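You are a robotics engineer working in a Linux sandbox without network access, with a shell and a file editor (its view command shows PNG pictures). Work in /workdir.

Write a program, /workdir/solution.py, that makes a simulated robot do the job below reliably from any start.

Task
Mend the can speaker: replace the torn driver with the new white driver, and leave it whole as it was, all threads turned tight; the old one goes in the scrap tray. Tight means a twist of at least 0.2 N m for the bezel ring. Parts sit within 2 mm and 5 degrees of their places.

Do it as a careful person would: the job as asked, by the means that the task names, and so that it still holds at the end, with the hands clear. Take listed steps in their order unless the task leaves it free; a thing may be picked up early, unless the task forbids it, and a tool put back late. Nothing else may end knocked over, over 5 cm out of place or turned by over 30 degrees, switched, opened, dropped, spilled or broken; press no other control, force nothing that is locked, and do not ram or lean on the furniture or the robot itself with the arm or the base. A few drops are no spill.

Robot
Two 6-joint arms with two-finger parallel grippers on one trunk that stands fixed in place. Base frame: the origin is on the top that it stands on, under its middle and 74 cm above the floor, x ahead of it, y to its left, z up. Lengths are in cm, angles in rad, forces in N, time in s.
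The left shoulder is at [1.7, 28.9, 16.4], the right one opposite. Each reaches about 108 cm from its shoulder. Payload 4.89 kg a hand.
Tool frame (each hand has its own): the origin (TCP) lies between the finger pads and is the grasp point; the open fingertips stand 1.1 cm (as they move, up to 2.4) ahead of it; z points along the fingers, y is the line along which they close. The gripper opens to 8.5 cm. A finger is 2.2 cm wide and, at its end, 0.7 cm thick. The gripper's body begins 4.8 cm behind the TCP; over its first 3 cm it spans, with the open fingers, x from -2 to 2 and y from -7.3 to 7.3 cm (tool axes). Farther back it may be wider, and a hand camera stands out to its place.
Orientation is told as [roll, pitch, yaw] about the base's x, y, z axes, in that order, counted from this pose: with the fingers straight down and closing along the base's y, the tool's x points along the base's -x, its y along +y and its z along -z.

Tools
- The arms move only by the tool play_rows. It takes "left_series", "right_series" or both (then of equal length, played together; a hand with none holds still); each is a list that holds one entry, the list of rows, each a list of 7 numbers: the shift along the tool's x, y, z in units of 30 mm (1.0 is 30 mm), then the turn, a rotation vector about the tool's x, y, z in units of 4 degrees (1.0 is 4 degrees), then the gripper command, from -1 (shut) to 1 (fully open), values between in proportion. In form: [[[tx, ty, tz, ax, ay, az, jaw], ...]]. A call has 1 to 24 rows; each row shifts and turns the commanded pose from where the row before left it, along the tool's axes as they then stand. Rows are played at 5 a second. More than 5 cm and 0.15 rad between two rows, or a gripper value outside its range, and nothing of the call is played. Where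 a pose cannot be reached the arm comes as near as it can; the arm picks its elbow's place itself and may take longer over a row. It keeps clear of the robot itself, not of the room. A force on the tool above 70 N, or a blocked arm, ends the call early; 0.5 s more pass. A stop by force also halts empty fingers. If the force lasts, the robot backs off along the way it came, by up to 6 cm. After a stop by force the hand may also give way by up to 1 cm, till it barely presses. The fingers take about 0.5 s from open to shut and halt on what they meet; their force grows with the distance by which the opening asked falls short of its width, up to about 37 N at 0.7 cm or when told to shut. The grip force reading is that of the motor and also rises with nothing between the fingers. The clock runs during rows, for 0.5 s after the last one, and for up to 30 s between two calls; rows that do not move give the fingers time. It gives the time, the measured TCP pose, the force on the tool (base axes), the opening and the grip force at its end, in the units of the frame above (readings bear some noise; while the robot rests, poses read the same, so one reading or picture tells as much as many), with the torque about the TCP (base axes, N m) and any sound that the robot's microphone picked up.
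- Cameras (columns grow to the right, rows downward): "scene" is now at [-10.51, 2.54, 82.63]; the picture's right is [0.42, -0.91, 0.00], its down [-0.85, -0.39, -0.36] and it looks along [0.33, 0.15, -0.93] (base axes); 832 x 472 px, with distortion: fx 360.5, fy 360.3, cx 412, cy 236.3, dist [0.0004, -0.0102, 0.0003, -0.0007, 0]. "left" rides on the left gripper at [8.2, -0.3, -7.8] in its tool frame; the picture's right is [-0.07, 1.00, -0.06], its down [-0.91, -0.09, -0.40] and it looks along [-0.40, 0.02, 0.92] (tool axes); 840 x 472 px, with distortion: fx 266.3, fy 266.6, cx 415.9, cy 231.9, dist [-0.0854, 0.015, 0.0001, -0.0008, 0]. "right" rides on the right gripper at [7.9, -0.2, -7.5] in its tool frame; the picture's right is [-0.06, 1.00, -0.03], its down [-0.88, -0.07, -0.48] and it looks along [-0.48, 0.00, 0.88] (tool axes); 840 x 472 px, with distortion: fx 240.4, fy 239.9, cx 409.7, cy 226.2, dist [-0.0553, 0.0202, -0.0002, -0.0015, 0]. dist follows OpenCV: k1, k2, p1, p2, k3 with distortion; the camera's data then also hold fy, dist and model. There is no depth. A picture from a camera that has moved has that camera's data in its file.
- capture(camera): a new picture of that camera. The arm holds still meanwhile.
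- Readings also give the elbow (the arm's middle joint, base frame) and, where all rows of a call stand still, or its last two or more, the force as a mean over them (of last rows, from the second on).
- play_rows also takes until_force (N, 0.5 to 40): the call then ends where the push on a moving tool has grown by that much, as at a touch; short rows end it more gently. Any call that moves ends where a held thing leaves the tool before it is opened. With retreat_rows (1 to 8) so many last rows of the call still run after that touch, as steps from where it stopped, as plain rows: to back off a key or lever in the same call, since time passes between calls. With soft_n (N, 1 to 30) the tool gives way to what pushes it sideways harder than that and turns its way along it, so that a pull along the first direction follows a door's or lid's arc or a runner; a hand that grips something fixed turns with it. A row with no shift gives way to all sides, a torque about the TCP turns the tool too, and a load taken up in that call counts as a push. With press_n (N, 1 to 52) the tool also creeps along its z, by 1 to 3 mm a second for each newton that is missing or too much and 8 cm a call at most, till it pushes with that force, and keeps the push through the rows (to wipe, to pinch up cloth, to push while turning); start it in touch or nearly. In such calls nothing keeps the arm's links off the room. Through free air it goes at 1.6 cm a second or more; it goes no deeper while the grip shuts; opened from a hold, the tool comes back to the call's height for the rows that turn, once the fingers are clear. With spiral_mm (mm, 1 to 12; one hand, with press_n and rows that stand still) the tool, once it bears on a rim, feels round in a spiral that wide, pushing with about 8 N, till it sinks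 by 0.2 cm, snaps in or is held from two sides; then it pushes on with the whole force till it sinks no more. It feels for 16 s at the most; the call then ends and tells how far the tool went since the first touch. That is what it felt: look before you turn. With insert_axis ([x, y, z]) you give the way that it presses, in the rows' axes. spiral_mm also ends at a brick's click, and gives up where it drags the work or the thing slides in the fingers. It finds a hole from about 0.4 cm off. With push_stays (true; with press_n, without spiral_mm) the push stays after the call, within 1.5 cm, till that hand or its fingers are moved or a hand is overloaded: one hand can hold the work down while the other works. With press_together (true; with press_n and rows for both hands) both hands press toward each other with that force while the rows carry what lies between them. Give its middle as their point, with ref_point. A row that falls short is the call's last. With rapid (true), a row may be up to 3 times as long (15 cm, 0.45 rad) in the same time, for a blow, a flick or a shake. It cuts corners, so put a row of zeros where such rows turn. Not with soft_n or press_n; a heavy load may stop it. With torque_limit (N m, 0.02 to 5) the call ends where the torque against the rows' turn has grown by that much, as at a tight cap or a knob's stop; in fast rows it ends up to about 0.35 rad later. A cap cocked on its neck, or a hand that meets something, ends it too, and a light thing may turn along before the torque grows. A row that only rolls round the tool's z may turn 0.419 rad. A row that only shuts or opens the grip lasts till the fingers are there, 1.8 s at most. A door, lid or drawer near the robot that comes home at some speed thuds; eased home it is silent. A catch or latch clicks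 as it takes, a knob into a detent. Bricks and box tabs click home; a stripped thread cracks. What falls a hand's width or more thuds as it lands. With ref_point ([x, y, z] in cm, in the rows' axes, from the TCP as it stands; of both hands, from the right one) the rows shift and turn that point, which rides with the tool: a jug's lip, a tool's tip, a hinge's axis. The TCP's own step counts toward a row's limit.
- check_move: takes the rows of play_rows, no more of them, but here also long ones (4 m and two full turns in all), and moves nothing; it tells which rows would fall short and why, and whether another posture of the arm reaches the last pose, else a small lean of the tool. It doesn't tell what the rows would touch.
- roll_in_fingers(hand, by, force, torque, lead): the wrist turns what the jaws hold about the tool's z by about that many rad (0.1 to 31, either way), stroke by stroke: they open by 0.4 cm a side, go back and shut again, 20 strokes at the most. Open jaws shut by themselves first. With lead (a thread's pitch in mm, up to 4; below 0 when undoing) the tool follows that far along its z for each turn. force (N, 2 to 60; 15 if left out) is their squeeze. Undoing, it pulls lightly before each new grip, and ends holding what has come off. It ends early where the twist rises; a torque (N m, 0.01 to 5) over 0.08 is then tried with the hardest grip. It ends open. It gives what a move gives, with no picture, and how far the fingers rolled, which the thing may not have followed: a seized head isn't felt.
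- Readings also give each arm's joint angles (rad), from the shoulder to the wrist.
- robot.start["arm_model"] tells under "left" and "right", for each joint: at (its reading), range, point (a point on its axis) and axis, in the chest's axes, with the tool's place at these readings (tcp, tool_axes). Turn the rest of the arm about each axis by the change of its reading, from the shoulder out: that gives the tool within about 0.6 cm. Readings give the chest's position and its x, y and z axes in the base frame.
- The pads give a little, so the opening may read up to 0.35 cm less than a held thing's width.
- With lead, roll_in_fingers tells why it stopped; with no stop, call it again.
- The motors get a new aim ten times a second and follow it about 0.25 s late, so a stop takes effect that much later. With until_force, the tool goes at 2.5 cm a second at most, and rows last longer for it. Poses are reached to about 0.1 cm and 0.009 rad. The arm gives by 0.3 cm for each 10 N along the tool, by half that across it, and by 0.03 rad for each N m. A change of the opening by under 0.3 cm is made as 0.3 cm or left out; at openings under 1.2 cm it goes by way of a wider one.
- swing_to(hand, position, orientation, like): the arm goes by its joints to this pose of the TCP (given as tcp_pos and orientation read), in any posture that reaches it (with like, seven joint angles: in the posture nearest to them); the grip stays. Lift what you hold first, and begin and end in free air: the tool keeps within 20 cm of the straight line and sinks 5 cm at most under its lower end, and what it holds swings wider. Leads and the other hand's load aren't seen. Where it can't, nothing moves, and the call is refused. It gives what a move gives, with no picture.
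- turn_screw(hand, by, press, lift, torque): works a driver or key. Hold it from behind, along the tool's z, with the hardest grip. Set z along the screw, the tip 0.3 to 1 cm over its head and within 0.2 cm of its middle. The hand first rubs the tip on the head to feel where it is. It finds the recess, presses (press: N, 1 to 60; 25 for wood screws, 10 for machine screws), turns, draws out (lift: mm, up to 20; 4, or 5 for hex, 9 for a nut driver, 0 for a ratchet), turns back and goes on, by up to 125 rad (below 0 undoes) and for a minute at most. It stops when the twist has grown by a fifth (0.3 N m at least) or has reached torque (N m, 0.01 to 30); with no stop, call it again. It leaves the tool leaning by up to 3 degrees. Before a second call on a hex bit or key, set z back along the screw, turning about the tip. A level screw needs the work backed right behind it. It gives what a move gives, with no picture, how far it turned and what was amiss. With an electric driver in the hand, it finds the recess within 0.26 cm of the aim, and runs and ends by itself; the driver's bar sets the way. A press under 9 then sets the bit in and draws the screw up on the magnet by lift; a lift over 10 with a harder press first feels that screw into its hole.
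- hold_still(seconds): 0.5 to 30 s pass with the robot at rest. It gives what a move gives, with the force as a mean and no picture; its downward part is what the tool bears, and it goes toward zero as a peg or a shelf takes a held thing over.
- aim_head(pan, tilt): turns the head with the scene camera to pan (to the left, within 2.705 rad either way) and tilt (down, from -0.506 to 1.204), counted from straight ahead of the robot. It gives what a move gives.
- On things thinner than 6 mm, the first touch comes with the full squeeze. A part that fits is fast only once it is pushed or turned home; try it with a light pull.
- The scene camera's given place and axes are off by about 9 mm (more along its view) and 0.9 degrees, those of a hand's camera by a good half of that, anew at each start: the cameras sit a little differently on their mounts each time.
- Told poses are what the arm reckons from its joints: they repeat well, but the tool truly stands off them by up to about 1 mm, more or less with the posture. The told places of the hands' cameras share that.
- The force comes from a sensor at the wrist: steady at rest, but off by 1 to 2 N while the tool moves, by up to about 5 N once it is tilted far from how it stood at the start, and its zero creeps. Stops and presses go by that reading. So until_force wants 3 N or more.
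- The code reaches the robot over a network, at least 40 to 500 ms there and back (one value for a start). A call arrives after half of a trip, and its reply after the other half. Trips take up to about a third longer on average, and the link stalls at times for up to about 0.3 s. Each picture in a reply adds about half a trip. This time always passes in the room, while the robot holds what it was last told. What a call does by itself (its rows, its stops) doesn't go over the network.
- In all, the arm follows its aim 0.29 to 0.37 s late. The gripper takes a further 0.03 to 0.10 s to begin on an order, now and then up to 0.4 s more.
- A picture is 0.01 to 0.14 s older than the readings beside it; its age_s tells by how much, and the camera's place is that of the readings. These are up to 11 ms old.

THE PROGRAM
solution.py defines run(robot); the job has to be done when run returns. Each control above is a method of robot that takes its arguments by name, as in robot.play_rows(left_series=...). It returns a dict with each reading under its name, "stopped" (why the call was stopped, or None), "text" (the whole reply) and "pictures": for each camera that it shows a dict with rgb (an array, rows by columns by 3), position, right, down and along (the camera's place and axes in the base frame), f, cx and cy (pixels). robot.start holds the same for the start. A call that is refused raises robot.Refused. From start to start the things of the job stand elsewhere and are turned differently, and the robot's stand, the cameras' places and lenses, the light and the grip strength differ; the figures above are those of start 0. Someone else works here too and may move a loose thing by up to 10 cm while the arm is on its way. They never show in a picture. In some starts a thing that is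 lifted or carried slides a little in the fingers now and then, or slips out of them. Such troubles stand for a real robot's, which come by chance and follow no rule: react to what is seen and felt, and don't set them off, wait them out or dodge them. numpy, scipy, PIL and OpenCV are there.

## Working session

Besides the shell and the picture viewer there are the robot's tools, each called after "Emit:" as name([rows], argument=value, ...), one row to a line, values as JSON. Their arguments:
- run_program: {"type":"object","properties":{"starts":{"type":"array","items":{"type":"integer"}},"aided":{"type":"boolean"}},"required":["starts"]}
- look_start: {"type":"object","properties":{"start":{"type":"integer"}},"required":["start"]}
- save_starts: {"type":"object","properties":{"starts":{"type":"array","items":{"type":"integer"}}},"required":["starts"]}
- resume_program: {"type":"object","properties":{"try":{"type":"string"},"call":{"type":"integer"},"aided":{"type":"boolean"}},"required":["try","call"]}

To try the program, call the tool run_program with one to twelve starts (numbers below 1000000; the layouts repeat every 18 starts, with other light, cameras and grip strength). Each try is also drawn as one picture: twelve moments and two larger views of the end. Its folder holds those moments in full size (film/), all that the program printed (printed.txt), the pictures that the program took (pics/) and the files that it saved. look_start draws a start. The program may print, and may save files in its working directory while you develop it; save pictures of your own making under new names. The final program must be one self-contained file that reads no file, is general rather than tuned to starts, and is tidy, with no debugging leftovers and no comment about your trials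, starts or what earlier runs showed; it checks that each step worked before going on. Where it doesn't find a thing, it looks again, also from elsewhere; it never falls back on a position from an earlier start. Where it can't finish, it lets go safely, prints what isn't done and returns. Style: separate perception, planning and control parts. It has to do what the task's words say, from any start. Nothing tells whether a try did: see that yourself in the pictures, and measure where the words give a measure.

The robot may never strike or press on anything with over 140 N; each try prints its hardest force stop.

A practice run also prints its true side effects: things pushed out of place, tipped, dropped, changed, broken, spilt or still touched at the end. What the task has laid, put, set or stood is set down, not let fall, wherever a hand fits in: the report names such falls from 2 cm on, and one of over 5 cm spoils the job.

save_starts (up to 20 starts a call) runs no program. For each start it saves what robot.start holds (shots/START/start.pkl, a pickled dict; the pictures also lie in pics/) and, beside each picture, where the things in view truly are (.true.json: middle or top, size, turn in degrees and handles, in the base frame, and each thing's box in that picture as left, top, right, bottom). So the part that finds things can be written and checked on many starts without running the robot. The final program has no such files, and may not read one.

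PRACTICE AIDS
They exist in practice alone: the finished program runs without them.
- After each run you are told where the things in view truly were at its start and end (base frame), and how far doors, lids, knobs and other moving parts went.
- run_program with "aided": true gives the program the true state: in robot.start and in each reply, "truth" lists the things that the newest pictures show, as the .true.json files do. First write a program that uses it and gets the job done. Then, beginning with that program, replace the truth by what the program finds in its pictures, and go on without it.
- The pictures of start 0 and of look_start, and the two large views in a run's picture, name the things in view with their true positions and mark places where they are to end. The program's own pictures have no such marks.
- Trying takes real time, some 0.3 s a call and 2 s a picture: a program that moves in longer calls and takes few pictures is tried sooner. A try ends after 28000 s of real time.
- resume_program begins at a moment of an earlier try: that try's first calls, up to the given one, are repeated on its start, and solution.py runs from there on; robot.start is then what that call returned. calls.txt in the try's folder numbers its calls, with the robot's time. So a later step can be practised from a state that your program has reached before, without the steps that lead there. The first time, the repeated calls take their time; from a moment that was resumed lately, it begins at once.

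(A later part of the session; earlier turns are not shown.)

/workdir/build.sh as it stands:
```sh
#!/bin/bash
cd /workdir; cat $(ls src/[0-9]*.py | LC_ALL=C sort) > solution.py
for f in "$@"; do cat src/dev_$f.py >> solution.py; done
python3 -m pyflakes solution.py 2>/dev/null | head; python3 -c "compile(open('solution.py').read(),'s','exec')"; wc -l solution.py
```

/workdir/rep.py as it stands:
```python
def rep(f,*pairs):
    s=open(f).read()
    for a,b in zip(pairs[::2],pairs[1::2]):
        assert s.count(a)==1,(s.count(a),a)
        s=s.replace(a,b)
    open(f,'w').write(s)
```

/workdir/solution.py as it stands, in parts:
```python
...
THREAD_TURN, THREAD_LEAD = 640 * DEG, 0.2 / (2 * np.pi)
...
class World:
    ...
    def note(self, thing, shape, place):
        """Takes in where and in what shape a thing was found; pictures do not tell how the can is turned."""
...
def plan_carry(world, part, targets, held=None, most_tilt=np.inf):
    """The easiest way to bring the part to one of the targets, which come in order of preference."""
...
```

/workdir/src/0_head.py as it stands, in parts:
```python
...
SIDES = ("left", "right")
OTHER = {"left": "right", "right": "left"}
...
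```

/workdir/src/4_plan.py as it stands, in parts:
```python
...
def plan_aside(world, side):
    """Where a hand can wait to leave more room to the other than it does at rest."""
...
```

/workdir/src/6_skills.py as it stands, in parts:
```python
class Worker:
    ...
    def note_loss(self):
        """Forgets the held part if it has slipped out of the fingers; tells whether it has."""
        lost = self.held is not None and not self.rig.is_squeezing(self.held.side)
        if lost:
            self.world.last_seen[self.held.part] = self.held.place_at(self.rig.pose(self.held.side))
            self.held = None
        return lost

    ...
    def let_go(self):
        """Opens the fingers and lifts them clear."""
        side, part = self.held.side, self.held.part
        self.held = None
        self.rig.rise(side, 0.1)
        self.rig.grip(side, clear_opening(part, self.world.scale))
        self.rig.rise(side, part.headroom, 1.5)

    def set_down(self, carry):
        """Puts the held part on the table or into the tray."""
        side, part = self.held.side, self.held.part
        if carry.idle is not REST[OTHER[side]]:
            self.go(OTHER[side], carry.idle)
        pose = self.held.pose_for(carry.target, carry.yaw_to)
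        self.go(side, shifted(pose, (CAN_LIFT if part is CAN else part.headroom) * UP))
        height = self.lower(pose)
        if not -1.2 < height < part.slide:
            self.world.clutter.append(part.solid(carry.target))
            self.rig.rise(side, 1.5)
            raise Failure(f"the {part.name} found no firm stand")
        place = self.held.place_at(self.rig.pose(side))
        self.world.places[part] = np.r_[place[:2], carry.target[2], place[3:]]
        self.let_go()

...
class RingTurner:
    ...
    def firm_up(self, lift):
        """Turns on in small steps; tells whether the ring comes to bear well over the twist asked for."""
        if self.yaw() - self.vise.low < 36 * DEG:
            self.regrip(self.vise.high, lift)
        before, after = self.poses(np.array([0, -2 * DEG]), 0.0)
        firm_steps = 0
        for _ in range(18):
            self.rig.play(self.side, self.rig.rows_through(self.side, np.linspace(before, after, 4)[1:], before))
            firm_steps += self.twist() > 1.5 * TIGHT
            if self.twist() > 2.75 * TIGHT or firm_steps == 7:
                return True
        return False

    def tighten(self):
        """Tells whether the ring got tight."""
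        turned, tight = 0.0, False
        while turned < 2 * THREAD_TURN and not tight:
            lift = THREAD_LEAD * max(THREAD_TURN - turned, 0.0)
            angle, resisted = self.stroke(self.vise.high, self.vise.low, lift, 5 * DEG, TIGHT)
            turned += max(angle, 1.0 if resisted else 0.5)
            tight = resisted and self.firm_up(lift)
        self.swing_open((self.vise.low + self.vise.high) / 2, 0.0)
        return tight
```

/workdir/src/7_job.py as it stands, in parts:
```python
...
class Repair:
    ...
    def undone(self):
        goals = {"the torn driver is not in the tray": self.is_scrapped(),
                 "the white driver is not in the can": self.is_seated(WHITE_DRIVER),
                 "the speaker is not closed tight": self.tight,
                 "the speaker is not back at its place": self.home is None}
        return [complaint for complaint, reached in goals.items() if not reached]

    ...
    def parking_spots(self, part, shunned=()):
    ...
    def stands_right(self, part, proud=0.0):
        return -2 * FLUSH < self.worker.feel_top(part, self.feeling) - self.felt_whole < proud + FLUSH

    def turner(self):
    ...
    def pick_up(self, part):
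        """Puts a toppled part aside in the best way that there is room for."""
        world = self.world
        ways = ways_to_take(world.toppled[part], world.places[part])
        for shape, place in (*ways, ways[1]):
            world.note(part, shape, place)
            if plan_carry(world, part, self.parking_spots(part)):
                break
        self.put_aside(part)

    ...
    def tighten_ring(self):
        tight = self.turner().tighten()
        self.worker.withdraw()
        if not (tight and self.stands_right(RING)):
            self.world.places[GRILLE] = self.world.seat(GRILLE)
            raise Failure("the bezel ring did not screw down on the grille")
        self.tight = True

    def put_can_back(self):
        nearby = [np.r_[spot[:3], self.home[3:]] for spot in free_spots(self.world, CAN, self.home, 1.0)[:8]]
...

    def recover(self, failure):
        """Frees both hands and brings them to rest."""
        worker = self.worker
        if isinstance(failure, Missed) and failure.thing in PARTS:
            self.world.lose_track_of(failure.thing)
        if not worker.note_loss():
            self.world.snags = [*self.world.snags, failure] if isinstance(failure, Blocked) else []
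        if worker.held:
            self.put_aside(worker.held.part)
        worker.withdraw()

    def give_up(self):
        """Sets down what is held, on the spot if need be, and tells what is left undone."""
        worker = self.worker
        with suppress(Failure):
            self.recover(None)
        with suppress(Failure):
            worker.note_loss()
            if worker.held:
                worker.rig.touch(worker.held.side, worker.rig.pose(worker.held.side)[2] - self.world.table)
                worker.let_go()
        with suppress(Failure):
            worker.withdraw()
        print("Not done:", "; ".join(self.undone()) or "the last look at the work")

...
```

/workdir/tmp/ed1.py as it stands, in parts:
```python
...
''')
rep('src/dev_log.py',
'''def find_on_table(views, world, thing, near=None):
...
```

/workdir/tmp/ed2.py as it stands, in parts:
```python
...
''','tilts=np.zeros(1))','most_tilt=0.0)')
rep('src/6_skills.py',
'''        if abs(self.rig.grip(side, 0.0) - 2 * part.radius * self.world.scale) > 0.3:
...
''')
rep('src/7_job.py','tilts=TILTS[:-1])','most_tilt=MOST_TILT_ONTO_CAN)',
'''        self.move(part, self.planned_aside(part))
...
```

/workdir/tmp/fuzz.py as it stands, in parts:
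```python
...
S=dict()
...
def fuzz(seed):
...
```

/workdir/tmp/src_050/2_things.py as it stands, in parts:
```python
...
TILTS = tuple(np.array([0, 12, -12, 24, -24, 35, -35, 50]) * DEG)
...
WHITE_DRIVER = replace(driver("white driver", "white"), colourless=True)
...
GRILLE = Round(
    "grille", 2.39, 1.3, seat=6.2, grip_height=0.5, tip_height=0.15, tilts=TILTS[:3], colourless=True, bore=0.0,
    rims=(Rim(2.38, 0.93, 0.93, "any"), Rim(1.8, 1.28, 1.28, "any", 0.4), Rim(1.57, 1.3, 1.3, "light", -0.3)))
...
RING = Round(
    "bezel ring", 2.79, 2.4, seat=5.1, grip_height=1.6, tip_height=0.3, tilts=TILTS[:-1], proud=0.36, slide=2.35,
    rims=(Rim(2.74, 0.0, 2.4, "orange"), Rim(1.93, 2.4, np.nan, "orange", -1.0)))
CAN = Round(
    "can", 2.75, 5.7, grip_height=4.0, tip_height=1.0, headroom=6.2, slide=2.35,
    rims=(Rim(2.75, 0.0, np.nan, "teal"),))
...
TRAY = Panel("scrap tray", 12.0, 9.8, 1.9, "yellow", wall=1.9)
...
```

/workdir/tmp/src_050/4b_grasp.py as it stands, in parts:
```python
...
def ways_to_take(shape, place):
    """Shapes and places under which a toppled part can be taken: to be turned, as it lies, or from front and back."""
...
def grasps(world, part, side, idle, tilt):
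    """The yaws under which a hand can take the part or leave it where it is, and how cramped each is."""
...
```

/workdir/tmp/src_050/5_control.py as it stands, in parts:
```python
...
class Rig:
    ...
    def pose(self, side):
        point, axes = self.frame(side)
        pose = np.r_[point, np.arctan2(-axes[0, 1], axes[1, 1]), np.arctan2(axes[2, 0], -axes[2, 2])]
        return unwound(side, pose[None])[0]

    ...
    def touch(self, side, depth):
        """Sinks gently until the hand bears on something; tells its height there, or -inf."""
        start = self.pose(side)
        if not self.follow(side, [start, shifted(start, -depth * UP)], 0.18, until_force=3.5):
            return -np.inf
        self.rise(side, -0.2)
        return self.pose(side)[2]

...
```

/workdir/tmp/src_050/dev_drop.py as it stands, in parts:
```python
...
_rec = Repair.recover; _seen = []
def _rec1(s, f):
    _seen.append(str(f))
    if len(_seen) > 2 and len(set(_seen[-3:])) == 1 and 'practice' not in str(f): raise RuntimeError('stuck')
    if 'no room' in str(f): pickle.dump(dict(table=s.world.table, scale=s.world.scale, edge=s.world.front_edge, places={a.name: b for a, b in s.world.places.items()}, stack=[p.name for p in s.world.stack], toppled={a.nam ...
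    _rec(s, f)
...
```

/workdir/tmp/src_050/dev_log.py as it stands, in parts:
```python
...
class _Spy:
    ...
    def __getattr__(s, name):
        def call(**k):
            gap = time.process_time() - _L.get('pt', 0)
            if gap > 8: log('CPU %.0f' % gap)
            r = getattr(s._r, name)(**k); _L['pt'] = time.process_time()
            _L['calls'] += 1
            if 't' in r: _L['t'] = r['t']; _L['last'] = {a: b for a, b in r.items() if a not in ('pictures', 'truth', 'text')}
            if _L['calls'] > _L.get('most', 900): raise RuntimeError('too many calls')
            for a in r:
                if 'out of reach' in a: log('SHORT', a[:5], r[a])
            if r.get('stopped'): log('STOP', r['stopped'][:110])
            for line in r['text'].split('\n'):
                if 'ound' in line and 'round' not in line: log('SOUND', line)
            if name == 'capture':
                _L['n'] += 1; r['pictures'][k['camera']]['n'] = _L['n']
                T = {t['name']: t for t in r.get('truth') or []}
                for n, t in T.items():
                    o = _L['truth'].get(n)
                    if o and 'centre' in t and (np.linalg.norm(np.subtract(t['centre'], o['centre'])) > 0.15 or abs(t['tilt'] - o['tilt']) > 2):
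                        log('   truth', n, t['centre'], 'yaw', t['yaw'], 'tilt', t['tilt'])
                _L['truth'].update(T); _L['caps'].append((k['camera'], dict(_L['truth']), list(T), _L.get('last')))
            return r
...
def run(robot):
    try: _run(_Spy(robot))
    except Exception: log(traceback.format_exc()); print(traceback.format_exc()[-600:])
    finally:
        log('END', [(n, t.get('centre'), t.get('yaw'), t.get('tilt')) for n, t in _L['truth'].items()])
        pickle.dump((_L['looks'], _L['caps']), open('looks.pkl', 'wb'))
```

```bash
cd /workdir && python3 - <<'E'
from rep import rep
s=open('src/7_job.py').read(); a=s.index('    def give_up'); b=s.index('        print("Not done:"')
open('src/7_job.py','w').write(s[:a]+'''    def give_up(self):
        """Lets go safely and tells what is left undone."""
        for attempt in (self.recover, self.worker.unload, self.worker.withdraw):
            with suppress(Failure):
                attempt()
'''+s[b:])
rep('src/7_job.py','def recover(self, failure):','def recover(self, failure=None):')
rep('src/6_skills.py','''    def set_down(self, carry):
''','''    def unload(self):
        """Sets whatever is still held down on the spot."""
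        if self.held and not self.note_loss():
            self.rig.touch(self.held.side, self.rig.pose(self.held.side)[2] - self.world.table)
            self.let_go()

    def set_down(self, carry):
''')
rep('src/dev_drop.py','def _rec1(s, f):','def _rec1(s, f=None):')
rep('src/dev_log.py','print(traceback.format_exc()[-600:])','print(traceback.format_exc()[-80:])',"_L.get('most', 900)","_L.get('most', 1500)")
E
(timeout 400 python3 tmp/fuzz.py 600:700 > tmp/f0.txt 2>&1 & timeout 400 python3 tmp/fuzz.py 700:800 > tmp/f1.txt 2>&1; wait); cat tmp/f0.txt tmp/f1.txt | awk '{print $3}' | sort | uniq -c; cat tmp/f0.txt tmp/f1.txt | grep -v " ok " | sed 's/  */ /g' | cut -c1-200 | head; ./build.sh log
```

```text
      2 STUCK
     47 ok
      1 ok-after
601 7 STUCK 6s Gl0 Tl0 Wr*0 SLIP w [19. -0.] side !! there is no room to move the white driver ['pick_up', 'put_aside', 'planned'] !! there is no room to move the white driver ['pick_up', 'put_aside',
621 9 ok-after 11s Cl0 MOVED c [20. 9.] late BUMP !! there is no room for both hands at the can ['take_off_ring', 'turner'] Gl0 Tl*0 Wl0 Gl0 Br*0 SLIP b [17. 20.] Br*0 Cl0
707 5 STUCK 15s Cr0 MOVED c [12. -0.] late Cr0 BUMP Cr12 Gr0 Tr*0 SLIP t [14. 25.] side !! there is no room to move the torn driver ['pick_up', 'put_aside', 'planned'] !! there is no room to move the 
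2032 solution.py
```

Emit:
run_program(starts=[230,231,232,233,234,235,236,237,238,239,240,241], aided=true)

```text
start 230: the program ran to its end; ended at 1017 s after 589 calls; force stops 0; side effects: none; picture: runs/052_start230/film.png
truly, at the start (base frame, cm): can speaker middle [10.4, 1.4, 3.0], turned 98.0 degrees; white driver middle [4.7, -25.7, 2.1], turned -9.0 degrees; domed grille middle [10.4, 1.4, 7.4], turned 98.0 degrees; bezel ring middle [10.4, 1.4, 6.8], turned 98.0 degrees; scrap top [6.6, 15.4, 0.2], turned 101.0 degrees
truly, at the end (base frame, cm): can speaker middle [10.4, 1.4, 3.0], turned 86.0 degrees; domed grille middle [10.3, 1.4, 7.4], turned 96.0 degrees; bezel ring middle [10.4, 1.4, 6.8], turned 68.0 degrees; torn driver middle [7.1, 12.8, 1.6], turned 177.0 degrees; scrap top [6.6, 15.4, 0.2], turned 101.0 degrees; spares board middle [12.0, -25.6, 0.3], turned 98.0 degrees; scrap tray middle [6.6, 15.4, 0.8], turned 101.0 degrees
Trouble: the left hand was held up (stopped in row 4 (left hand): the held thing left the tool; the commanded pose is now the measured one)
Trouble: the left hand was held up (stopped in row 8 (left hand): the held thing left the tool; the commanded pose is now the measured one)
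The speaker is mended.

start 231: the program ran to its end; ended at 738 s after 407 calls; force stops 0; side effects: none; picture: runs/052_start231/film.png
truly, at the start (base frame, cm): can speaker middle [8.6, -12.6, 2.1], turned -146.0 degrees; white driver middle [15.1, -0.5, 0.5], turned 114.0 degrees; domed grille middle [8.6, -12.6, 6.0], turned -146.0 degrees; bezel ring middle [8.6, -12.6, 5.5], turned 23.0 degrees; scrap top [14.3, -27.6, -0.4], turned -51.0 degrees; leaflet middle [36.4, -3.8, 11.8], turned -96.0 degrees
truly, at the end (base frame, cm): can speaker middle [8.7, -12.6, 2.1], turned -140.0 degrees; domed grille middle [8.7, -12.6, 6.0], turned -140.0 degrees; bezel ring middle [8.7, -12.6, 5.4], turned 85.0 degrees; torn driver middle [13.6, -26.7, 0.9], turned -147.0 degrees; scrap top [14.3, -27.6, -0.4], turned -51.0 degrees; leaflet middle [36.4, -3.8, 11.8], turned -96.0 degrees; scrap tray middle [14.3, -27.6, 0.2], turned -51.0 degrees; spares board middle [9.8, 21.8, -0.3], turned -69.0 degrees
The speaker is mended.

start 232: the program ran to its end; ended at 620 s after 387 calls; force stops 0; side effects: none; picture: runs/052_start232/film.png
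truly, at the start (base frame, cm): can speaker middle [13.9, -3.5, 2.9], turned 48.0 degrees; white driver middle [2.3, -15.1, 1.1], turned 127.0 degrees; domed grille middle [13.9, -3.5, 7.3], turned 48.0 degrees; bezel ring middle [13.9, -3.5, 6.6], turned 48.0 degrees; scrap top [15.3, 17.8, 0.1], turned 90.0 degrees
truly, at the end (base frame, cm): can speaker middle [13.9, -3.7, 2.9], turned 45.0 degrees; domed grille middle [13.9, -3.6, 7.3], turned 44.0 degrees; bezel ring middle [13.9, -3.7, 6.6], turned 93.0 degrees; torn driver middle [15.1, 15.5, 1.5], turned 48.0 degrees; scrap top [15.3, 17.8, 0.1], turned 90.0 degrees; scrap tray middle [15.3, 17.8, 0.7], turned 90.0 degrees; spares board middle [12.4, -22.6, 0.2], turned 83.0 degrees
The speaker is mended.

start 233: the program ran to its end; ended at 694 s after 362 calls; force stops 0; side effects: none; picture: runs/052_start233/film.png
truly, at the start (base frame, cm): can speaker middle [24.0, 5.0, 2.3], turned -117.0 degrees; white driver middle [27.3, 11.0, 0.7], turned 72.0 degrees; domed grille middle [24.0, 5.0, 6.6], turned -117.0 degrees; bezel ring middle [24.0, 5.0, 6.0], turned -44.0 degrees; scrap top [15.8, -9.4, -0.3], turned -89.0 degrees; leaflet middle [44.9, 3.9, 11.9], turned -106.0 degrees
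truly, at the end (base frame, cm): can speaker middle [23.7, 4.8, 2.3], turned -115.0 degrees; domed grille middle [23.8, 4.8, 6.6], turned -111.0 degrees; bezel ring middle [23.7, 4.8, 6.0], turned -44.0 degrees; torn driver middle [16.0, -9.5, 1.1], turned -116.0 degrees; scrap top [15.8, -9.4, -0.3], turned -89.0 degrees; leaflet middle [44.9, 3.9, 11.9], turned -106.0 degrees; scrap tray middle [15.8, -9.4, 0.3], turned -89.0 degrees; spares board middle [21.3, 30.0, -0.3], turned -81.0 degrees
The speaker is mended.

start 234: the program ran to its end; ended at 758 s after 416 calls; force stops 0; side effects: none; picture: runs/052_start234/film.png
truly, at the start (base frame, cm): can speaker middle [12.6, -0.5, 2.9], turned 111.0 degrees; white driver middle [3.9, -26.5, 2.2], turned 177.0 degrees; domed grille middle [12.7, -0.5, 6.9], turned 111.0 degrees; bezel ring middle [12.6, -0.5, 6.3], turned 111.0 degrees; scrap top [4.7, 19.8, 0.4], turned 97.0 degrees; full-range driver middle [27.1, -42.6, 1.3], turned 61.0 degrees
truly, at the end (base frame, cm): can speaker middle [13.4, -0.2, 2.9], turned 98.0 degrees; domed grille middle [13.5, -0.2, 6.9], turned 96.0 degrees; bezel ring middle [13.4, -0.2, 6.3], turned 149.0 degrees; torn driver middle [4.6, 20.0, 1.7], turned 122.0 degrees; scrap top [4.7, 19.8, 0.4], turned 97.0 degrees; spares board middle [11.7, -22.9, 0.4], turned 78.0 degrees; full-range driver middle [27.1, -42.6, 1.3], turned 61.0 degrees; scrap tray middle [4.7, 19.8, 0.9], turned 97.0 degrees
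The speaker is mended.

start 235: the program ran to its end; ended at 673 s after 397 calls; force stops 0; side effects: none; picture: runs/052_start235/film.png
truly, at the start (base frame, cm): can speaker middle [12.3, -4.3, 2.4], turned 67.0 degrees; white driver middle [-0.3, -12.3, 1.7], turned -153.0 degrees; domed grille middle [12.3, -4.3, 6.3], turned 67.0 degrees; bezel ring middle [12.3, -4.3, 5.7], turned 67.0 degrees; scrap top [12.4, 20.3, 0.0], turned 118.0 degrees
truly, at the end (base frame, cm): can speaker middle [12.2, -4.3, 2.4], turned 56.0 degrees; domed grille middle [12.2, -4.3, 6.3], turned 58.0 degrees; bezel ring middle [12.2, -4.3, 5.7], turned 163.0 degrees; torn driver middle [12.4, 20.4, 1.2], turned 77.0 degrees; scrap top [12.4, 20.3, 0.0], turned 118.0 degrees; scrap tray middle [12.4, 20.3, 0.5], turned 118.0 degrees; full-range driver middle [22.0, -38.9, 0.8], turned 95.0 degrees
The speaker is mended.

start 236: the program ran to its end; ended at 741 s after 415 calls; force stops 0; side effects: none; picture: runs/052_start236/film.png
truly, at the start (base frame, cm): can speaker middle [17.2, 3.0, 2.4], turned -117.0 degrees; white driver middle [18.1, 15.2, 0.9], turned -115.0 degrees; domed grille middle [17.2, 3.0, 6.3], turned -117.0 degrees; bezel ring middle [17.2, 3.0, 5.7], turned -117.0 degrees; scrap top [12.9, -10.4, 0.0], turned -67.0 degrees; leaflet middle [44.2, 11.0, 11.9], turned -88.0 degrees
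truly, at the end (base frame, cm): can speaker middle [17.3, 3.0, 2.4], turned -116.0 degrees; domed grille middle [17.3, 3.0, 6.3], turned -115.0 degrees; bezel ring middle [17.3, 3.0, 5.7], turned -83.0 degrees; torn driver middle [13.1, -10.3, 1.3], turned -116.0 degrees; scrap top [12.9, -10.5, 0.0], turned -67.0 degrees; leaflet middle [44.2, 11.0, 11.9], turned -88.0 degrees; scrap tray middle [12.9, -10.5, 0.6], turned -67.0 degrees; spares board middle [23.3, 36.8, 0.1], turned -126.0 degrees
The speaker is mended.

start 237: the program ran to its end; ended at 641 s after 386 calls; force stops 0; side effects: none; picture: runs/052_start237/film.png
truly, at the start (base frame, cm): can speaker middle [20.5, 15.4, 2.9], turned -71.0 degrees; white driver middle [24.1, 4.0, 1.2], turned -98.0 degrees; domed grille middle [20.5, 15.4, 7.1], turned -71.0 degrees; bezel ring middle [20.5, 15.4, 6.5], turned 83.0 degrees; scrap top [15.7, -9.9, 0.2], turned -78.0 degrees; leaflet middle [46.2, 6.1, 12.7], turned -95.0 degrees; scrap tray middle [15.7, -9.9, 0.8], turned -78.0 degrees; spares board middle [22.4, 29.9, 0.4], turned -81.0 degrees
truly, at the end (base frame, cm): can speaker middle [20.4, 15.5, 2.9], turned -74.0 degrees; domed grille middle [20.4, 15.5, 7.1], turned -76.0 degrees; bezel ring middle [20.4, 15.5, 6.5], turned 141.0 degrees; torn driver middle [15.4, -8.6, 1.6], turned -72.0 degrees; scrap top [15.7, -9.9, 0.2], turned -78.0 degrees; leaflet middle [46.2, 6.1, 12.7], turned -95.0 degrees; scrap tray middle [15.7, -9.9, 0.8], turned -78.0 degrees; spares board middle [22.4, 29.9, 0.4], turned -81.0 degrees
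The speaker is mended.

start 238: the program ran to its end; ended at 664 s after 379 calls; force stops 0; side effects: none; picture: runs/052_start238/film.png
truly, at the start (base frame, cm): can speaker middle [10.4, 9.7, 2.4], turned 50.0 degrees; white driver middle [13.6, -22.5, 1.7], turned -104.0 degrees; domed grille middle [10.4, 9.7, 6.4], turned 50.0 degrees; bezel ring middle [10.4, 9.7, 5.8], turned 98.0 degrees; scrap top [3.9, 21.9, -0.1], turned 42.0 degrees
truly, at the end (base frame, cm): can speaker middle [10.4, 9.6, 2.4], turned 50.0 degrees; domed grille middle [10.4, 9.6, 6.4], turned 50.0 degrees; bezel ring middle [10.4, 9.6, 5.8], turned 177.0 degrees; torn driver middle [4.0, 21.9, 1.2], turned 51.0 degrees; scrap top [3.9, 21.9, -0.1], turned 42.0 degrees; spares board middle [10.2, -19.0, -0.1], turned 83.0 degrees; full-range driver middle [22.1, -40.0, 0.8], turned 115.0 degrees; scrap tray middle [3.9, 21.9, 0.4], turned 42.0 degrees
The speaker is mended.

start 239: the program ran to its end; ended at 703 s after 383 calls; force stops 0; side effects: none; picture: runs/052_start239/film.png
truly, at the start (base frame, cm): can speaker middle [13.1, 2.5, 3.2], turned 61.0 degrees; white driver middle [16.7, -10.3, 1.4], turned 156.0 degrees; domed grille middle [13.1, 2.5, 7.7], turned 61.0 degrees; bezel ring middle [13.1, 2.5, 7.0], turned 61.0 degrees; scrap top [7.2, 22.5, 0.3], turned 118.0 degrees
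truly, at the end (base frame, cm): 
The speaker is mended.

start 240: the program ran to its end; ended at 735 s after 421 calls; force stops 0; side effects: none; picture: runs/052_start240/film.png
truly, at the start (base frame, cm): can speaker middle [10.3, 5.4, 2.3], turned 35.0 degrees; white driver middle [3.5, -18.9, 1.5], turned -48.0 degrees; domed grille middle [10.3, 5.4, 6.3], turned 35.0 degrees; bezel ring middle [10.3, 5.4, 5.7], turned 35.0 degrees; scrap top [14.5, 19.3, -0.2], turned 79.0 degrees
truly, at the end (base frame, cm): can speaker middle [10.1, 5.3, 2.3], turned 32.0 degrees; domed grille middle [10.1, 5.3, 6.3], turned 34.0 degrees; bezel ring middle [10.1, 5.3, 5.7], turned 94.0 degrees; torn driver middle [14.1, 16.8, 1.1], turned 30.0 degrees; scrap top [14.5, 19.3, -0.2], turned 79.0 degrees; scrap tray middle [14.5, 19.3, 0.3], turned 79.0 degrees; spares board middle [12.2, -17.4, -0.2], turned 88.0 degrees
Trouble: the left hand was held up (stopped in row 8 (left hand): the held thing left the tool; the commanded pose is now the measured one)
The speaker is mended.

start 241: the program ran to its end; ended at 711 s after 348 calls; force stops 0; side effects: none; picture: runs/052_start241/film.png
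truly, at the start (base frame, cm): can speaker middle [21.1, 5.4, 2.3], turned -62.0 degrees; white driver middle [13.2, 22.9, 1.5], turned -119.0 degrees; domed grille middle [21.1, 5.4, 6.7], turned -62.0 degrees; bezel ring middle [21.1, 5.4, 6.0], turned -62.0 degrees; scrap top [14.5, -9.6, -0.4], turned -129.0 degrees; leaflet middle [42.4, 14.1, 12.2], turned -105.0 degrees; scrap tray middle [14.5, -9.6, 0.2], turned -129.0 degrees
truly, at the end (base frame, cm): can speaker middle [21.3, 5.3, 2.3], turned -62.0 degrees; domed grille middle [21.3, 5.3, 6.7], turned -60.0 degrees; bezel ring middle [21.3, 5.3, 6.0], turned 41.0 degrees; torn driver middle [14.8, -9.6, 1.0], turned -61.0 degrees; scrap top [14.5, -9.6, -0.4], turned -129.0 degrees; leaflet middle [42.4, 14.1, 12.2], turned -105.0 degrees; spares board middle [17.6, 26.1, -0.3], turned -82.0 degrees; scrap tray middle [14.5, -9.6, 0.2], turned -129.0 degrees
The speaker is mended.
```

```bash
cd /workdir && rm -rf tmp/src_052 && cp -r src tmp/src_052 && for s in 230 240; do grep -A12 "FAIL" runs/052_start$s/log.txt | grep "truth" | sed 's/  */ /g'; done; cat > tmp/t23.py <<'E'
__name__='x'; exec(open('/workdir/tmp/fuzz.py').read())
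job=fuzz(601); w=job.world; T=S['T']; print({a.name[:4]:b[[0,1,3]] for a,b in w.places.items()})
for drop in (None,CAN,RING,GRILLE,TRAY):
    out=[]
    for sh,p in ways_to_take(T.toppled[WHITE_DRIVER],T.places[WHITE_DRIVER]):
        x=replace(w,places={a:b for a,b in w.places.items() if a is not drop},toppled={WHITE_DRIVER:sh}); x.places[WHITE_DRIVER]=p
        out.append(sum(len(grasps(x,WHITE_DRIVER,s,plan_aside(x,OTHER[s]),t)[0])>0 for s in SIDES for t in TILTS))
    print(drop and drop.name,out)
E
python3 tmp/t23.py | cut -c1-330 | tail -6
```

```text
 449.2 #245 truth white driver [4.9, -24.9, 2.1] yaw -15.0 tilt 0
 499.7 #279 truth white driver [4.6, -20.2, 2.1] yaw -116.0 tilt 180
 380.5 #212 truth white driver [7.7, -13.6, 1.5] yaw -55.0 tilt 0
{'leaf': array([40.3 , 15.  , -0.27]), 'scra': array([14.55, -9.38,  0.87]), 'spar': array([17.62, 25.95,  0.14]), 'can': array([21. ,  5.4,  0. ]), 'beze': array([13.  , 12.  ,  0.09]), 'gril': array([21., 14.,  0.]), 'torn': array([14.55, -9.38, -0.  ]), 'whit': array([18.83, -0.2 ,  1.85])}
None [0, 0, 0]
can [0, 0, 12]
bezel ring [0, 0, 0]
grille [0, 0, 0]
scrap tray [0, 16, 0]
```

```bash
cd /workdir && python3 - <<'E'
from rep import rep
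rep('src/7_job.py','''        """Puts a toppled part aside in the best way that there is room for."""''','''        """Puts a toppled part aside in the best way for which there is room, or else for which room can be made."""''',
'''        for shape, place in (*ways, ways[1]):
            world.note(part, shape, place)
            if plan_carry(world, part, self.parking_spots(part)):
                break
''','''        tests = (partial(plan_carry, targets=self.parking_spots(part)), hindrance)
        for has_room, (shape, place) in product(tests, ways):
            world.note(part, shape, place)
            if has_room(world, part):
                break
''')
E
(python3 tmp/fuzz.py 601 707 314 & python3 tmp/fuzz.py 217 269 455; wait) | sed 's/  */ /g' | cut -c1-150; ./build.sh; awk 'length>120' solution.py | wc -l; python3 - <<'E'
import ast,re,collections
s=open('/workdir/solution.py').read(); t=ast.parse(s); names=set()
for n in ast.walk(t):
    if isinstance(n,(ast.FunctionDef,ast.ClassDef)): names.add(n.name)
    if isinstance(n,ast.Name) and isinstance(n.ctx,ast.Store): names.add(n.id)
    if isinstance(n,ast.Attribute) and isinstance(n.ctx,ast.Store): names.add(n.attr)
    if isinstance(n,ast.alias): names.add(n.asname or n.name)
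    if isinstance(n,ast.FunctionDef):
        used={x.id for x in ast.walk(n) if isinstance(x,ast.Name) and isinstance(x.ctx,ast.Load)}
        un=[a for a in [a.arg for a in n.args.args]+[x.id for x in ast.walk(n) if isinstance(x,ast.Name) and isinstance(x.ctx,ast.Store)] if a not in used and a not in('self','_')]
        if un: print(n.name,un)
c=collections.Counter(re.findall(r'\w+',s)); print([n for n in names if c[n]<2])
E
grep -n -i "start [0-9]\|trial\|debug\|truth\|open(\|pickle\|practi" solution.py | grep -v swing_open
```

```text
601 7 ok 13s Gl0 Tl0 Wr*0 SLIP w [19. -0.] side Cr0 Wr0 Wr-35 Wr0 Gr0 Br0 Cr0
217 1 STUCK 17s Cl0 Gl0 SLIP g [21. -4.] Tr*0 SLIP t [ 6. 16.] side !! there is no room to move the torn driver ['pick_up', 'put_aside', 'planned'] !!
269 17 ok 14s Gl0 Tl0 MOVED c [30. 6.] Tl0 Wl0 SLIP w [31. 0.] side Cl0 Wl0 Wl*-12 Wl0 Gl0 Bl0 Cl0
707 5 STUCK 25s Cr0 MOVED c [12. -0.] late Cr0 BUMP Cr12 Gr0 Tr*0 SLIP t [14. 25.] side !! there is no room to move the torn driver ['pick_up', 'put_a
314 8 ok 16s Cr0 MOVED c [21. 6.] Gl0 Tl0 Wl0 SLID Wl0 SLIP w [16. 2.] side Wl0 Wr24 Wl0 Gl0 Bl0 Cr0
455 5 ok 27s Cr0 MOVED c [18. 2.] late Gr0 Tr*0 Wr0 SLIP w [15. 7.] side Cr0 Wr0 Cr0 Wr-12 Wr*0 Gr0 MOVED g [19. 4.] Gr0 Br0 Cr0
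1930 solution.py
0
[]
```

```bash
cd /workdir && for d in runs/04[45]_* runs/05[012]_*; do l=$(grep -E "DROP torn|held thing left|take\(.*driver|lower|anywhere torn|truth torn" $d/log.txt | grep -v FAIL | awk '/take.*white/{exit} /take.*torn/{on=1} on' | sed -E 's/.*(DROP).*/drop/; s/.*held thing.*/SLIP/; s/.*take.*/take/; s/.*lower.*/set/; s/.*anywhere.*/find/; s/.*truth.*tilt /t/' | tr '\n' ' '); case "$l" in *drop*|*SLIP*) echo "${d:5} $l";; esac; done | grep -v "take set" | head
```

```text
044_start177 take SLIP t63 find 
045_start185 take drop 
045_start186 take drop t180 find 
045_start189 take drop t63 find 
045_start190 take drop t63 
045_start195 take drop t63 find 
051_start219 take drop find take SLIP find take 
```

```bash
cd /workdir && python3 - <<'E'
from rep import rep
rep('src/6_skills.py','''"""Turns on in small steps; tells whether the ring comes to bear well over the twist asked for."""''','''"""Turns on in small steps to well over the twist asked for; tells that twist, or None if the ring gives."""''',
'''firm_steps == 7:
                return True
        return False
''','''firm_steps == 7:
                return self.twist()
        return None
''','''        """Tells whether the ring got tight."""
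        turned, tight = 0.0, False
        while turned < 2 * THREAD_TURN and not tight:
''','''        """Tells the twist with which the ring got tight, or None if it did not."""
        turned, twist = 0.0, None
        while turned < 2 * THREAD_TURN and twist is None:
''','            tight = resisted and self.firm_up(lift)','            twist = self.firm_up(lift) if resisted else None','        return tight','        return twist')
rep('src/7_job.py','        tight = self.turner().tighten()','        twist = self.turner().tighten()','if not (tight and self.stands_right(RING)):','if twist is None or not self.stands_right(RING):','''        self.tight = True
''','''        self.tight = True
        print(f"The bezel ring is tight at {twist:.2f} N m.")
''')
E
./build.sh; awk 'length>120' solution.py | wc -l; tail -22 solution.py; md5sum solution.py
```

```text
1931 solution.py
0
    def carry_out(self):
        step, troubles = self.get_ready, Counter()
        for _ in range(MOST_STEPS):
            try:
                step()
                if self.ready:
                    self.worker.survey()
                step = self.next_step()
            except Failure as failure:
                print("Trouble:", failure)
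                troubles[str(failure)] += 1
                if troubles[str(failure)] > MOST_REPEATS:
                    break
                step = partial(self.recover, failure)
            if step is None:
                print("The speaker is mended.")
                return
        self.give_up()


def run(robot):
    Repair(robot).carry_out()
f926ec86175024ecfc7613ce8fbc7351  solution.py
```

Emit:
run_program(starts=[3006,3007,3008,3009,3010,3011,3012,3013,3014,3015,3016,3017])

```text
start 3006: the program ran to its end; ended at 861 s after 398 calls; force stops 0; side effects: none; picture: runs/053_start3006/film.png
truly, at the start (base frame, cm): can speaker middle [12.6, -0.5, 2.9], turned 111.0 degrees; white driver middle [3.9, -26.5, 2.2], turned 177.0 degrees; domed grille middle [12.7, -0.5, 6.9], turned 111.0 degrees; bezel ring middle [12.6, -0.5, 6.3], turned 111.0 degrees; scrap top [4.7, 19.8, 0.4], turned 97.0 degrees; full-range driver middle [27.1, -42.6, 1.3], turned 61.0 degrees
truly, at the end (base frame, cm): can speaker middle [12.6, -0.4, 2.9], turned 104.0 degrees; domed grille middle [12.6, -0.4, 6.9], turned 105.0 degrees; bezel ring middle [12.6, -0.4, 6.3], turned 156.0 degrees; torn driver middle [4.4, 19.9, 1.7], turned 120.0 degrees; scrap top [4.7, 19.8, 0.4], turned 97.0 degrees; spares board middle [11.7, -22.9, 0.4], turned 78.0 degrees; full-range driver middle [27.1, -42.6, 1.3], turned 61.0 degrees; scrap tray middle [4.7, 19.8, 0.9], turned 97.0 degrees
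The bezel ring is tight at 0.59 N m.
The speaker is mended.

start 3007: the program ran to its end; ended at 764 s after 439 calls; force stops 0; side effects: none; picture: runs/053_start3007/film.png
truly, at the start (base frame, cm): can speaker middle [12.3, -4.3, 2.4], turned 67.0 degrees; white driver middle [-0.3, -12.3, 1.7], turned -153.0 degrees; domed grille middle [12.3, -4.3, 6.3], turned 67.0 degrees; bezel ring middle [12.3, -4.3, 5.7], turned 67.0 degrees; scrap top [12.4, 20.3, 0.0], turned 118.0 degrees
truly, at the end (base frame, cm): can speaker middle [13.4, -4.1, 2.4], turned 77.0 degrees; domed grille middle [13.4, -4.1, 6.3], turned 76.0 degrees; bezel ring middle [13.4, -4.1, 5.7], turned 176.0 degrees; torn driver middle [12.5, 20.3, 1.2], turned 78.0 degrees; scrap top [12.4, 20.3, 0.0], turned 118.0 degrees; scrap tray middle [12.4, 20.3, 0.5], turned 118.0 degrees; full-range driver middle [22.0, -38.9, 0.8], turned 95.0 degrees
Trouble: the right hand was held up (stopped in row 1 (right hand): the held thing left the tool; the commanded pose is now the measured one)
The bezel ring is tight at 0.67 N m.
The speaker is mended.

start 3008: the program ran to its end; ended at 856 s after 471 calls; force stops 0; side effects: none; picture: runs/053_start3008/film.png
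truly, at the start (base frame, cm): can speaker middle [17.2, 3.0, 2.4], turned -117.0 degrees; white driver middle [18.1, 15.2, 0.9], turned -115.0 degrees; domed grille middle [17.2, 3.0, 6.3], turned -117.0 degrees; bezel ring middle [17.2, 3.0, 5.7], turned -117.0 degrees; scrap top [12.9, -10.4, 0.0], turned -67.0 degrees; leaflet middle [44.2, 11.0, 11.9], turned -88.0 degrees; spares board middle [23.3, 36.8, 0.1], turned -126.0 degrees
truly, at the end (base frame, cm): can speaker middle [17.2, 3.0, 2.4], turned -118.0 degrees; domed grille middle [17.3, 3.0, 6.3], turned -109.0 degrees; bezel ring middle [17.2, 3.0, 5.7], turned -74.0 degrees; torn driver middle [13.0, -10.3, 1.3], turned -118.0 degrees; scrap top [12.9, -10.5, 0.0], turned -67.0 degrees; leaflet middle [44.2, 11.0, 11.9], turned -88.0 degrees; scrap tray middle [12.9, -10.5, 0.6], turned -67.0 degrees; spares board middle [23.3, 36.8, 0.1], turned -126.0 degrees
Trouble: the grille is not where it was
The bezel ring is tight at 0.68 N m.
The speaker is mended.

start 3009: the program ran to its end; ended at 703 s after 403 calls; force stops 0; side effects: none; picture: runs/053_start3009/film.png
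truly, at the start (base frame, cm): can speaker middle [20.5, 15.4, 2.9], turned -71.0 degrees; white driver middle [24.1, 4.0, 1.2], turned -98.0 degrees; domed grille middle [20.5, 15.4, 7.1], turned -71.0 degrees; bezel ring middle [20.5, 15.4, 6.5], turned 83.0 degrees; scrap top [15.7, -9.9, 0.2], turned -78.0 degrees; leaflet middle [46.2, 6.1, 12.7], turned -95.0 degrees; scrap tray middle [15.7, -9.9, 0.8], turned -78.0 degrees; spares board middle [22.4, 29.9, 0.4], turned -81.0 degrees
truly, at the end (base frame, cm): can speaker middle [20.5, 15.4, 2.9], turned -74.0 degrees; domed grille middle [20.5, 15.3, 7.1], turned -73.0 degrees; bezel ring middle [20.5, 15.4, 6.5], turned -166.0 degrees; torn driver middle [15.5, -8.7, 1.6], turned -73.0 degrees; scrap top [15.8, -9.9, 0.2], turned -78.0 degrees; leaflet middle [46.2, 6.1, 12.7], turned -95.0 degrees; scrap tray middle [15.8, -9.9, 0.8], turned -78.0 degrees; spares board middle [22.4, 29.9, 0.4], turned -81.0 degrees
Trouble: the bezel ring found no firm stand
The bezel ring is tight at 0.73 N m.
The speaker is mended.

start 3010: the program ran to its end; ended at 729 s after 393 calls; force stops 0; side effects: none; picture: runs/053_start3010/film.png
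truly, at the start (base frame, cm): can speaker middle [10.4, 9.7, 2.4], turned 50.0 degrees; white driver middle [13.6, -22.5, 1.7], turned -104.0 degrees; domed grille middle [10.4, 9.7, 6.4], turned 50.0 degrees; bezel ring middle [10.4, 9.7, 5.8], turned 98.0 degrees; scrap top [3.9, 21.9, -0.1], turned 42.0 degrees
truly, at the end (base frame, cm): can speaker middle [10.4, 9.7, 2.4], turned 50.0 degrees; domed grille middle [10.4, 9.7, 6.4], turned 50.0 degrees; bezel ring middle [10.4, 9.7, 5.8], turned 178.0 degrees; torn driver middle [3.8, 22.1, 1.2], turned 51.0 degrees; scrap top [3.9, 21.9, -0.1], turned 42.0 degrees; spares board middle [10.2, -19.0, -0.1], turned 83.0 degrees; full-range driver middle [22.1, -40.0, 0.8], turned 115.0 degrees; scrap tray middle [3.9, 21.9, 0.4], turned 42.0 degrees
The bezel ring is tight at 0.39 N m.
The speaker is mended.

start 3011: the program ran to its end; ended at 670 s after 378 calls; force stops 0; side effects: none; picture: runs/053_start3011/film.png
truly, at the start (base frame, cm): can speaker middle [13.1, 2.5, 3.2], turned 61.0 degrees; white driver middle [16.7, -10.3, 1.4], turned 156.0 degrees; domed grille middle [13.1, 2.5, 7.7], turned 61.0 degrees; bezel ring middle [13.1, 2.5, 7.0], turned 61.0 degrees; scrap top [7.2, 22.5, 0.3], turned 118.0 degrees
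truly, at the end (base frame, cm): 
The bezel ring is tight at 0.88 N m.
The speaker is mended.

start 3012: the program ran to its end; ended at 760 s after 406 calls; force stops 0; side effects: none; picture: runs/053_start3012/film.png
truly, at the start (base frame, cm): can speaker middle [10.3, 5.4, 2.3], turned 35.0 degrees; white driver middle [3.5, -18.9, 1.5], turned -48.0 degrees; domed grille middle [10.3, 5.4, 6.3], turned 35.0 degrees; bezel ring middle [10.3, 5.4, 5.7], turned 35.0 degrees; scrap top [14.5, 19.3, -0.2], turned 79.0 degrees
truly, at the end (base frame, cm): can speaker middle [10.2, 5.4, 2.3], turned 35.0 degrees; domed grille middle [10.2, 5.4, 6.3], turned 35.0 degrees; bezel ring middle [10.2, 5.4, 5.7], turned 97.0 degrees; torn driver middle [14.0, 17.1, 1.1], turned 36.0 degrees; scrap top [14.5, 19.3, -0.2], turned 79.0 degrees; scrap tray middle [14.5, 19.3, 0.3], turned 79.0 degrees; spares board middle [12.2, -17.4, -0.2], turned 88.0 degrees
The bezel ring is tight at 0.87 N m.
The speaker is mended.

start 3013: the program ran to its end; ended at 649 s after 344 calls; force stops 0; side effects: none; picture: runs/053_start3013/film.png
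truly, at the start (base frame, cm): can speaker middle [21.1, 5.4, 2.3], turned -62.0 degrees; white driver middle [13.2, 22.9, 1.5], turned -119.0 degrees; domed grille middle [21.1, 5.4, 6.7], turned -62.0 degrees; bezel ring middle [21.1, 5.4, 6.0], turned -62.0 degrees; scrap top [14.5, -9.6, -0.4], turned -129.0 degrees; leaflet middle [42.4, 14.1, 12.2], turned -105.0 degrees
truly, at the end (base frame, cm): can speaker middle [21.2, 5.2, 2.3], turned -61.0 degrees; domed grille middle [21.2, 5.2, 6.7], turned -62.0 degrees; bezel ring middle [21.2, 5.2, 6.0], turned 41.0 degrees; torn driver middle [14.5, -9.7, 1.0], turned -61.0 degrees; scrap top [14.5, -9.6, -0.4], turned -129.0 degrees; leaflet middle [42.4, 14.1, 12.2], turned -105.0 degrees; spares board middle [17.6, 26.1, -0.3], turned -82.0 degrees; scrap tray middle [14.5, -9.6, 0.2], turned -129.0 degrees
The bezel ring is tight at 0.56 N m.
The speaker is mended.

start 3014: the program ran to its end; ended at 751 s after 398 calls; force stops 0; side effects: none; picture: runs/053_start3014/film.png
truly, at the start (base frame, cm): can speaker middle [9.5, 8.7, 2.4], turned -100.0 degrees; white driver middle [14.4, -2.5, 0.9], turned 32.0 degrees; domed grille middle [9.5, 8.7, 6.4], turned -100.0 degrees; bezel ring middle [9.5, 8.7, 5.8], turned -34.0 degrees; scrap top [12.2, -17.4, 0.0], turned -78.0 degrees; leaflet middle [40.1, 5.6, 12.5], turned -98.0 degrees
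truly, at the end (base frame, cm): can speaker middle [9.5, 8.7, 2.4], turned -103.0 degrees; domed grille middle [9.5, 8.6, 6.4], turned -106.0 degrees; bezel ring middle [9.5, 8.7, 5.8], turned -44.0 degrees; torn driver middle [12.0, -14.9, 1.2], turned -101.0 degrees; scrap top [12.2, -17.4, 0.0], turned -78.0 degrees; leaflet middle [40.1, 5.6, 12.5], turned -98.0 degrees; spares board middle [18.3, 21.3, 0.0], turned -57.0 degrees; scrap tray middle [12.2, -17.4, 0.5], turned -78.0 degrees
The bezel ring is tight at 0.72 N m.
The speaker is mended.

start 3015: the program ran to its end; ended at 949 s after 521 calls; force stops 0; side effects: none; picture: runs/053_start3015/film.png
truly, at the start (base frame, cm): can speaker middle [9.7, -7.3, 2.1], turned -137.0 degrees; white driver middle [15.0, -2.8, 0.6], turned -172.0 degrees; domed grille middle [9.7, -7.3, 6.0], turned -137.0 degrees; bezel ring middle [9.7, -7.3, 5.4], turned -137.0 degrees; scrap top [10.3, -21.7, -0.3], turned -81.0 degrees; leaflet middle [37.1, 4.8, 12.6], turned -95.0 degrees
truly, at the end (base frame, cm): can speaker middle [9.5, -7.4, 2.1], turned -148.0 degrees; domed grille middle [9.5, -7.4, 6.0], turned 122.0 degrees; bezel ring middle [9.5, -7.4, 5.4], turned -111.0 degrees; torn driver middle [9.5, -21.5, 1.4], turned -133.0 degrees; scrap top [10.3, -21.7, -0.3], turned -81.0 degrees; leaflet middle [37.1, 4.8, 12.6], turned -95.0 degrees; spares board middle [13.2, 23.1, -0.2], turned -66.0 degrees; scrap tray middle [10.3, -21.7, 0.3], turned -81.0 degrees
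Trouble: the left hand was held up (stopped in row 4 (left hand): the held thing left the tool; the commanded pose is now the measured one)
Trouble: the left hand was held up (stopped in row 7 (left hand): the held thing left the tool; the commanded pose is now the measured one)
The bezel ring is tight at 0.73 N m.
The speaker is mended.

start 3016: the program ran to its end; ended at 812 s after 530 calls; force stops 1, the hardest at 70 N; side effects: none; picture: runs/053_start3016/film.png
truly, at the start (base frame, cm): can speaker middle [19.1, 3.4, 2.4], turned 121.0 degrees; white driver middle [17.8, -11.3, 0.8], turned 12.0 degrees; domed grille middle [19.1, 3.4, 6.4], turned 121.0 degrees; bezel ring middle [19.1, 3.4, 5.8], turned 121.0 degrees; scrap top [9.0, 17.3, -0.1], turned 116.0 degrees
truly, at the end (base frame, cm): can speaker middle [19.1, 3.4, 2.4], turned 121.0 degrees; white driver middle [9.3, 18.1, 1.2], turned 125.0 degrees; domed grille middle [23.1, 12.0, 0.2], turned 127.0 degrees; bezel ring middle [25.0, -3.9, 0.7], turned 127.0 degrees; torn driver middle [5.3, 17.7, 1.2], turned 178.0 degrees; scrap top [8.6, 17.2, -0.1], turned 114.0 degrees; spares board middle [11.3, -23.1, 0.0], turned 69.0 degrees; scrap tray middle [8.6, 17.2, 0.5], turned 114.0 degrees
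Trouble: the grille does not go into its seat
Trouble: the grille does not go into its seat
Trouble: the grille does not go into its seat
Trouble: the grille does not go into its seat
Trouble: the grille does not go into its seat
Not done: the speaker is not closed tight

start 3017: the program ran to its end; ended at 734 s after 412 calls; force stops 0; side effects: none; picture: runs/053_start3017/film.png
truly, at the start (base frame, cm): can speaker middle [17.0, -12.8, 2.9], turned -110.0 degrees; white driver middle [13.1, -0.7, 1.1], turned 0.0 degrees; domed grille middle [17.0, -12.8, 7.4], turned -110.0 degrees; bezel ring middle [17.0, -12.8, 6.9], turned 44.0 degrees; scrap top [10.1, -28.1, 0.1], turned -90.0 degrees; leaflet middle [39.0, -12.1, 12.7], turned -99.0 degrees; scrap tray middle [10.1, -28.1, 0.6], turned -90.0 degrees
truly, at the end (base frame, cm): can speaker middle [17.0, -12.8, 2.9], turned -99.0 degrees; domed grille middle [17.0, -12.7, 7.4], turned -99.0 degrees; bezel ring middle [17.0, -12.8, 6.8], turned 101.0 degrees; torn driver middle [10.3, -25.8, 1.5], turned -98.0 degrees; scrap top [10.1, -28.1, 0.1], turned -90.0 degrees; leaflet middle [39.0, -12.1, 12.7], turned -99.0 degrees; spares board middle [18.0, 19.8, 0.1], turned -81.0 degrees; scrap tray middle [10.1, -28.1, 0.6], turned -90.0 degrees
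Trouble: the bezel ring is not where it was
The bezel ring is tight at 0.93 N m.
The speaker is mended.
```

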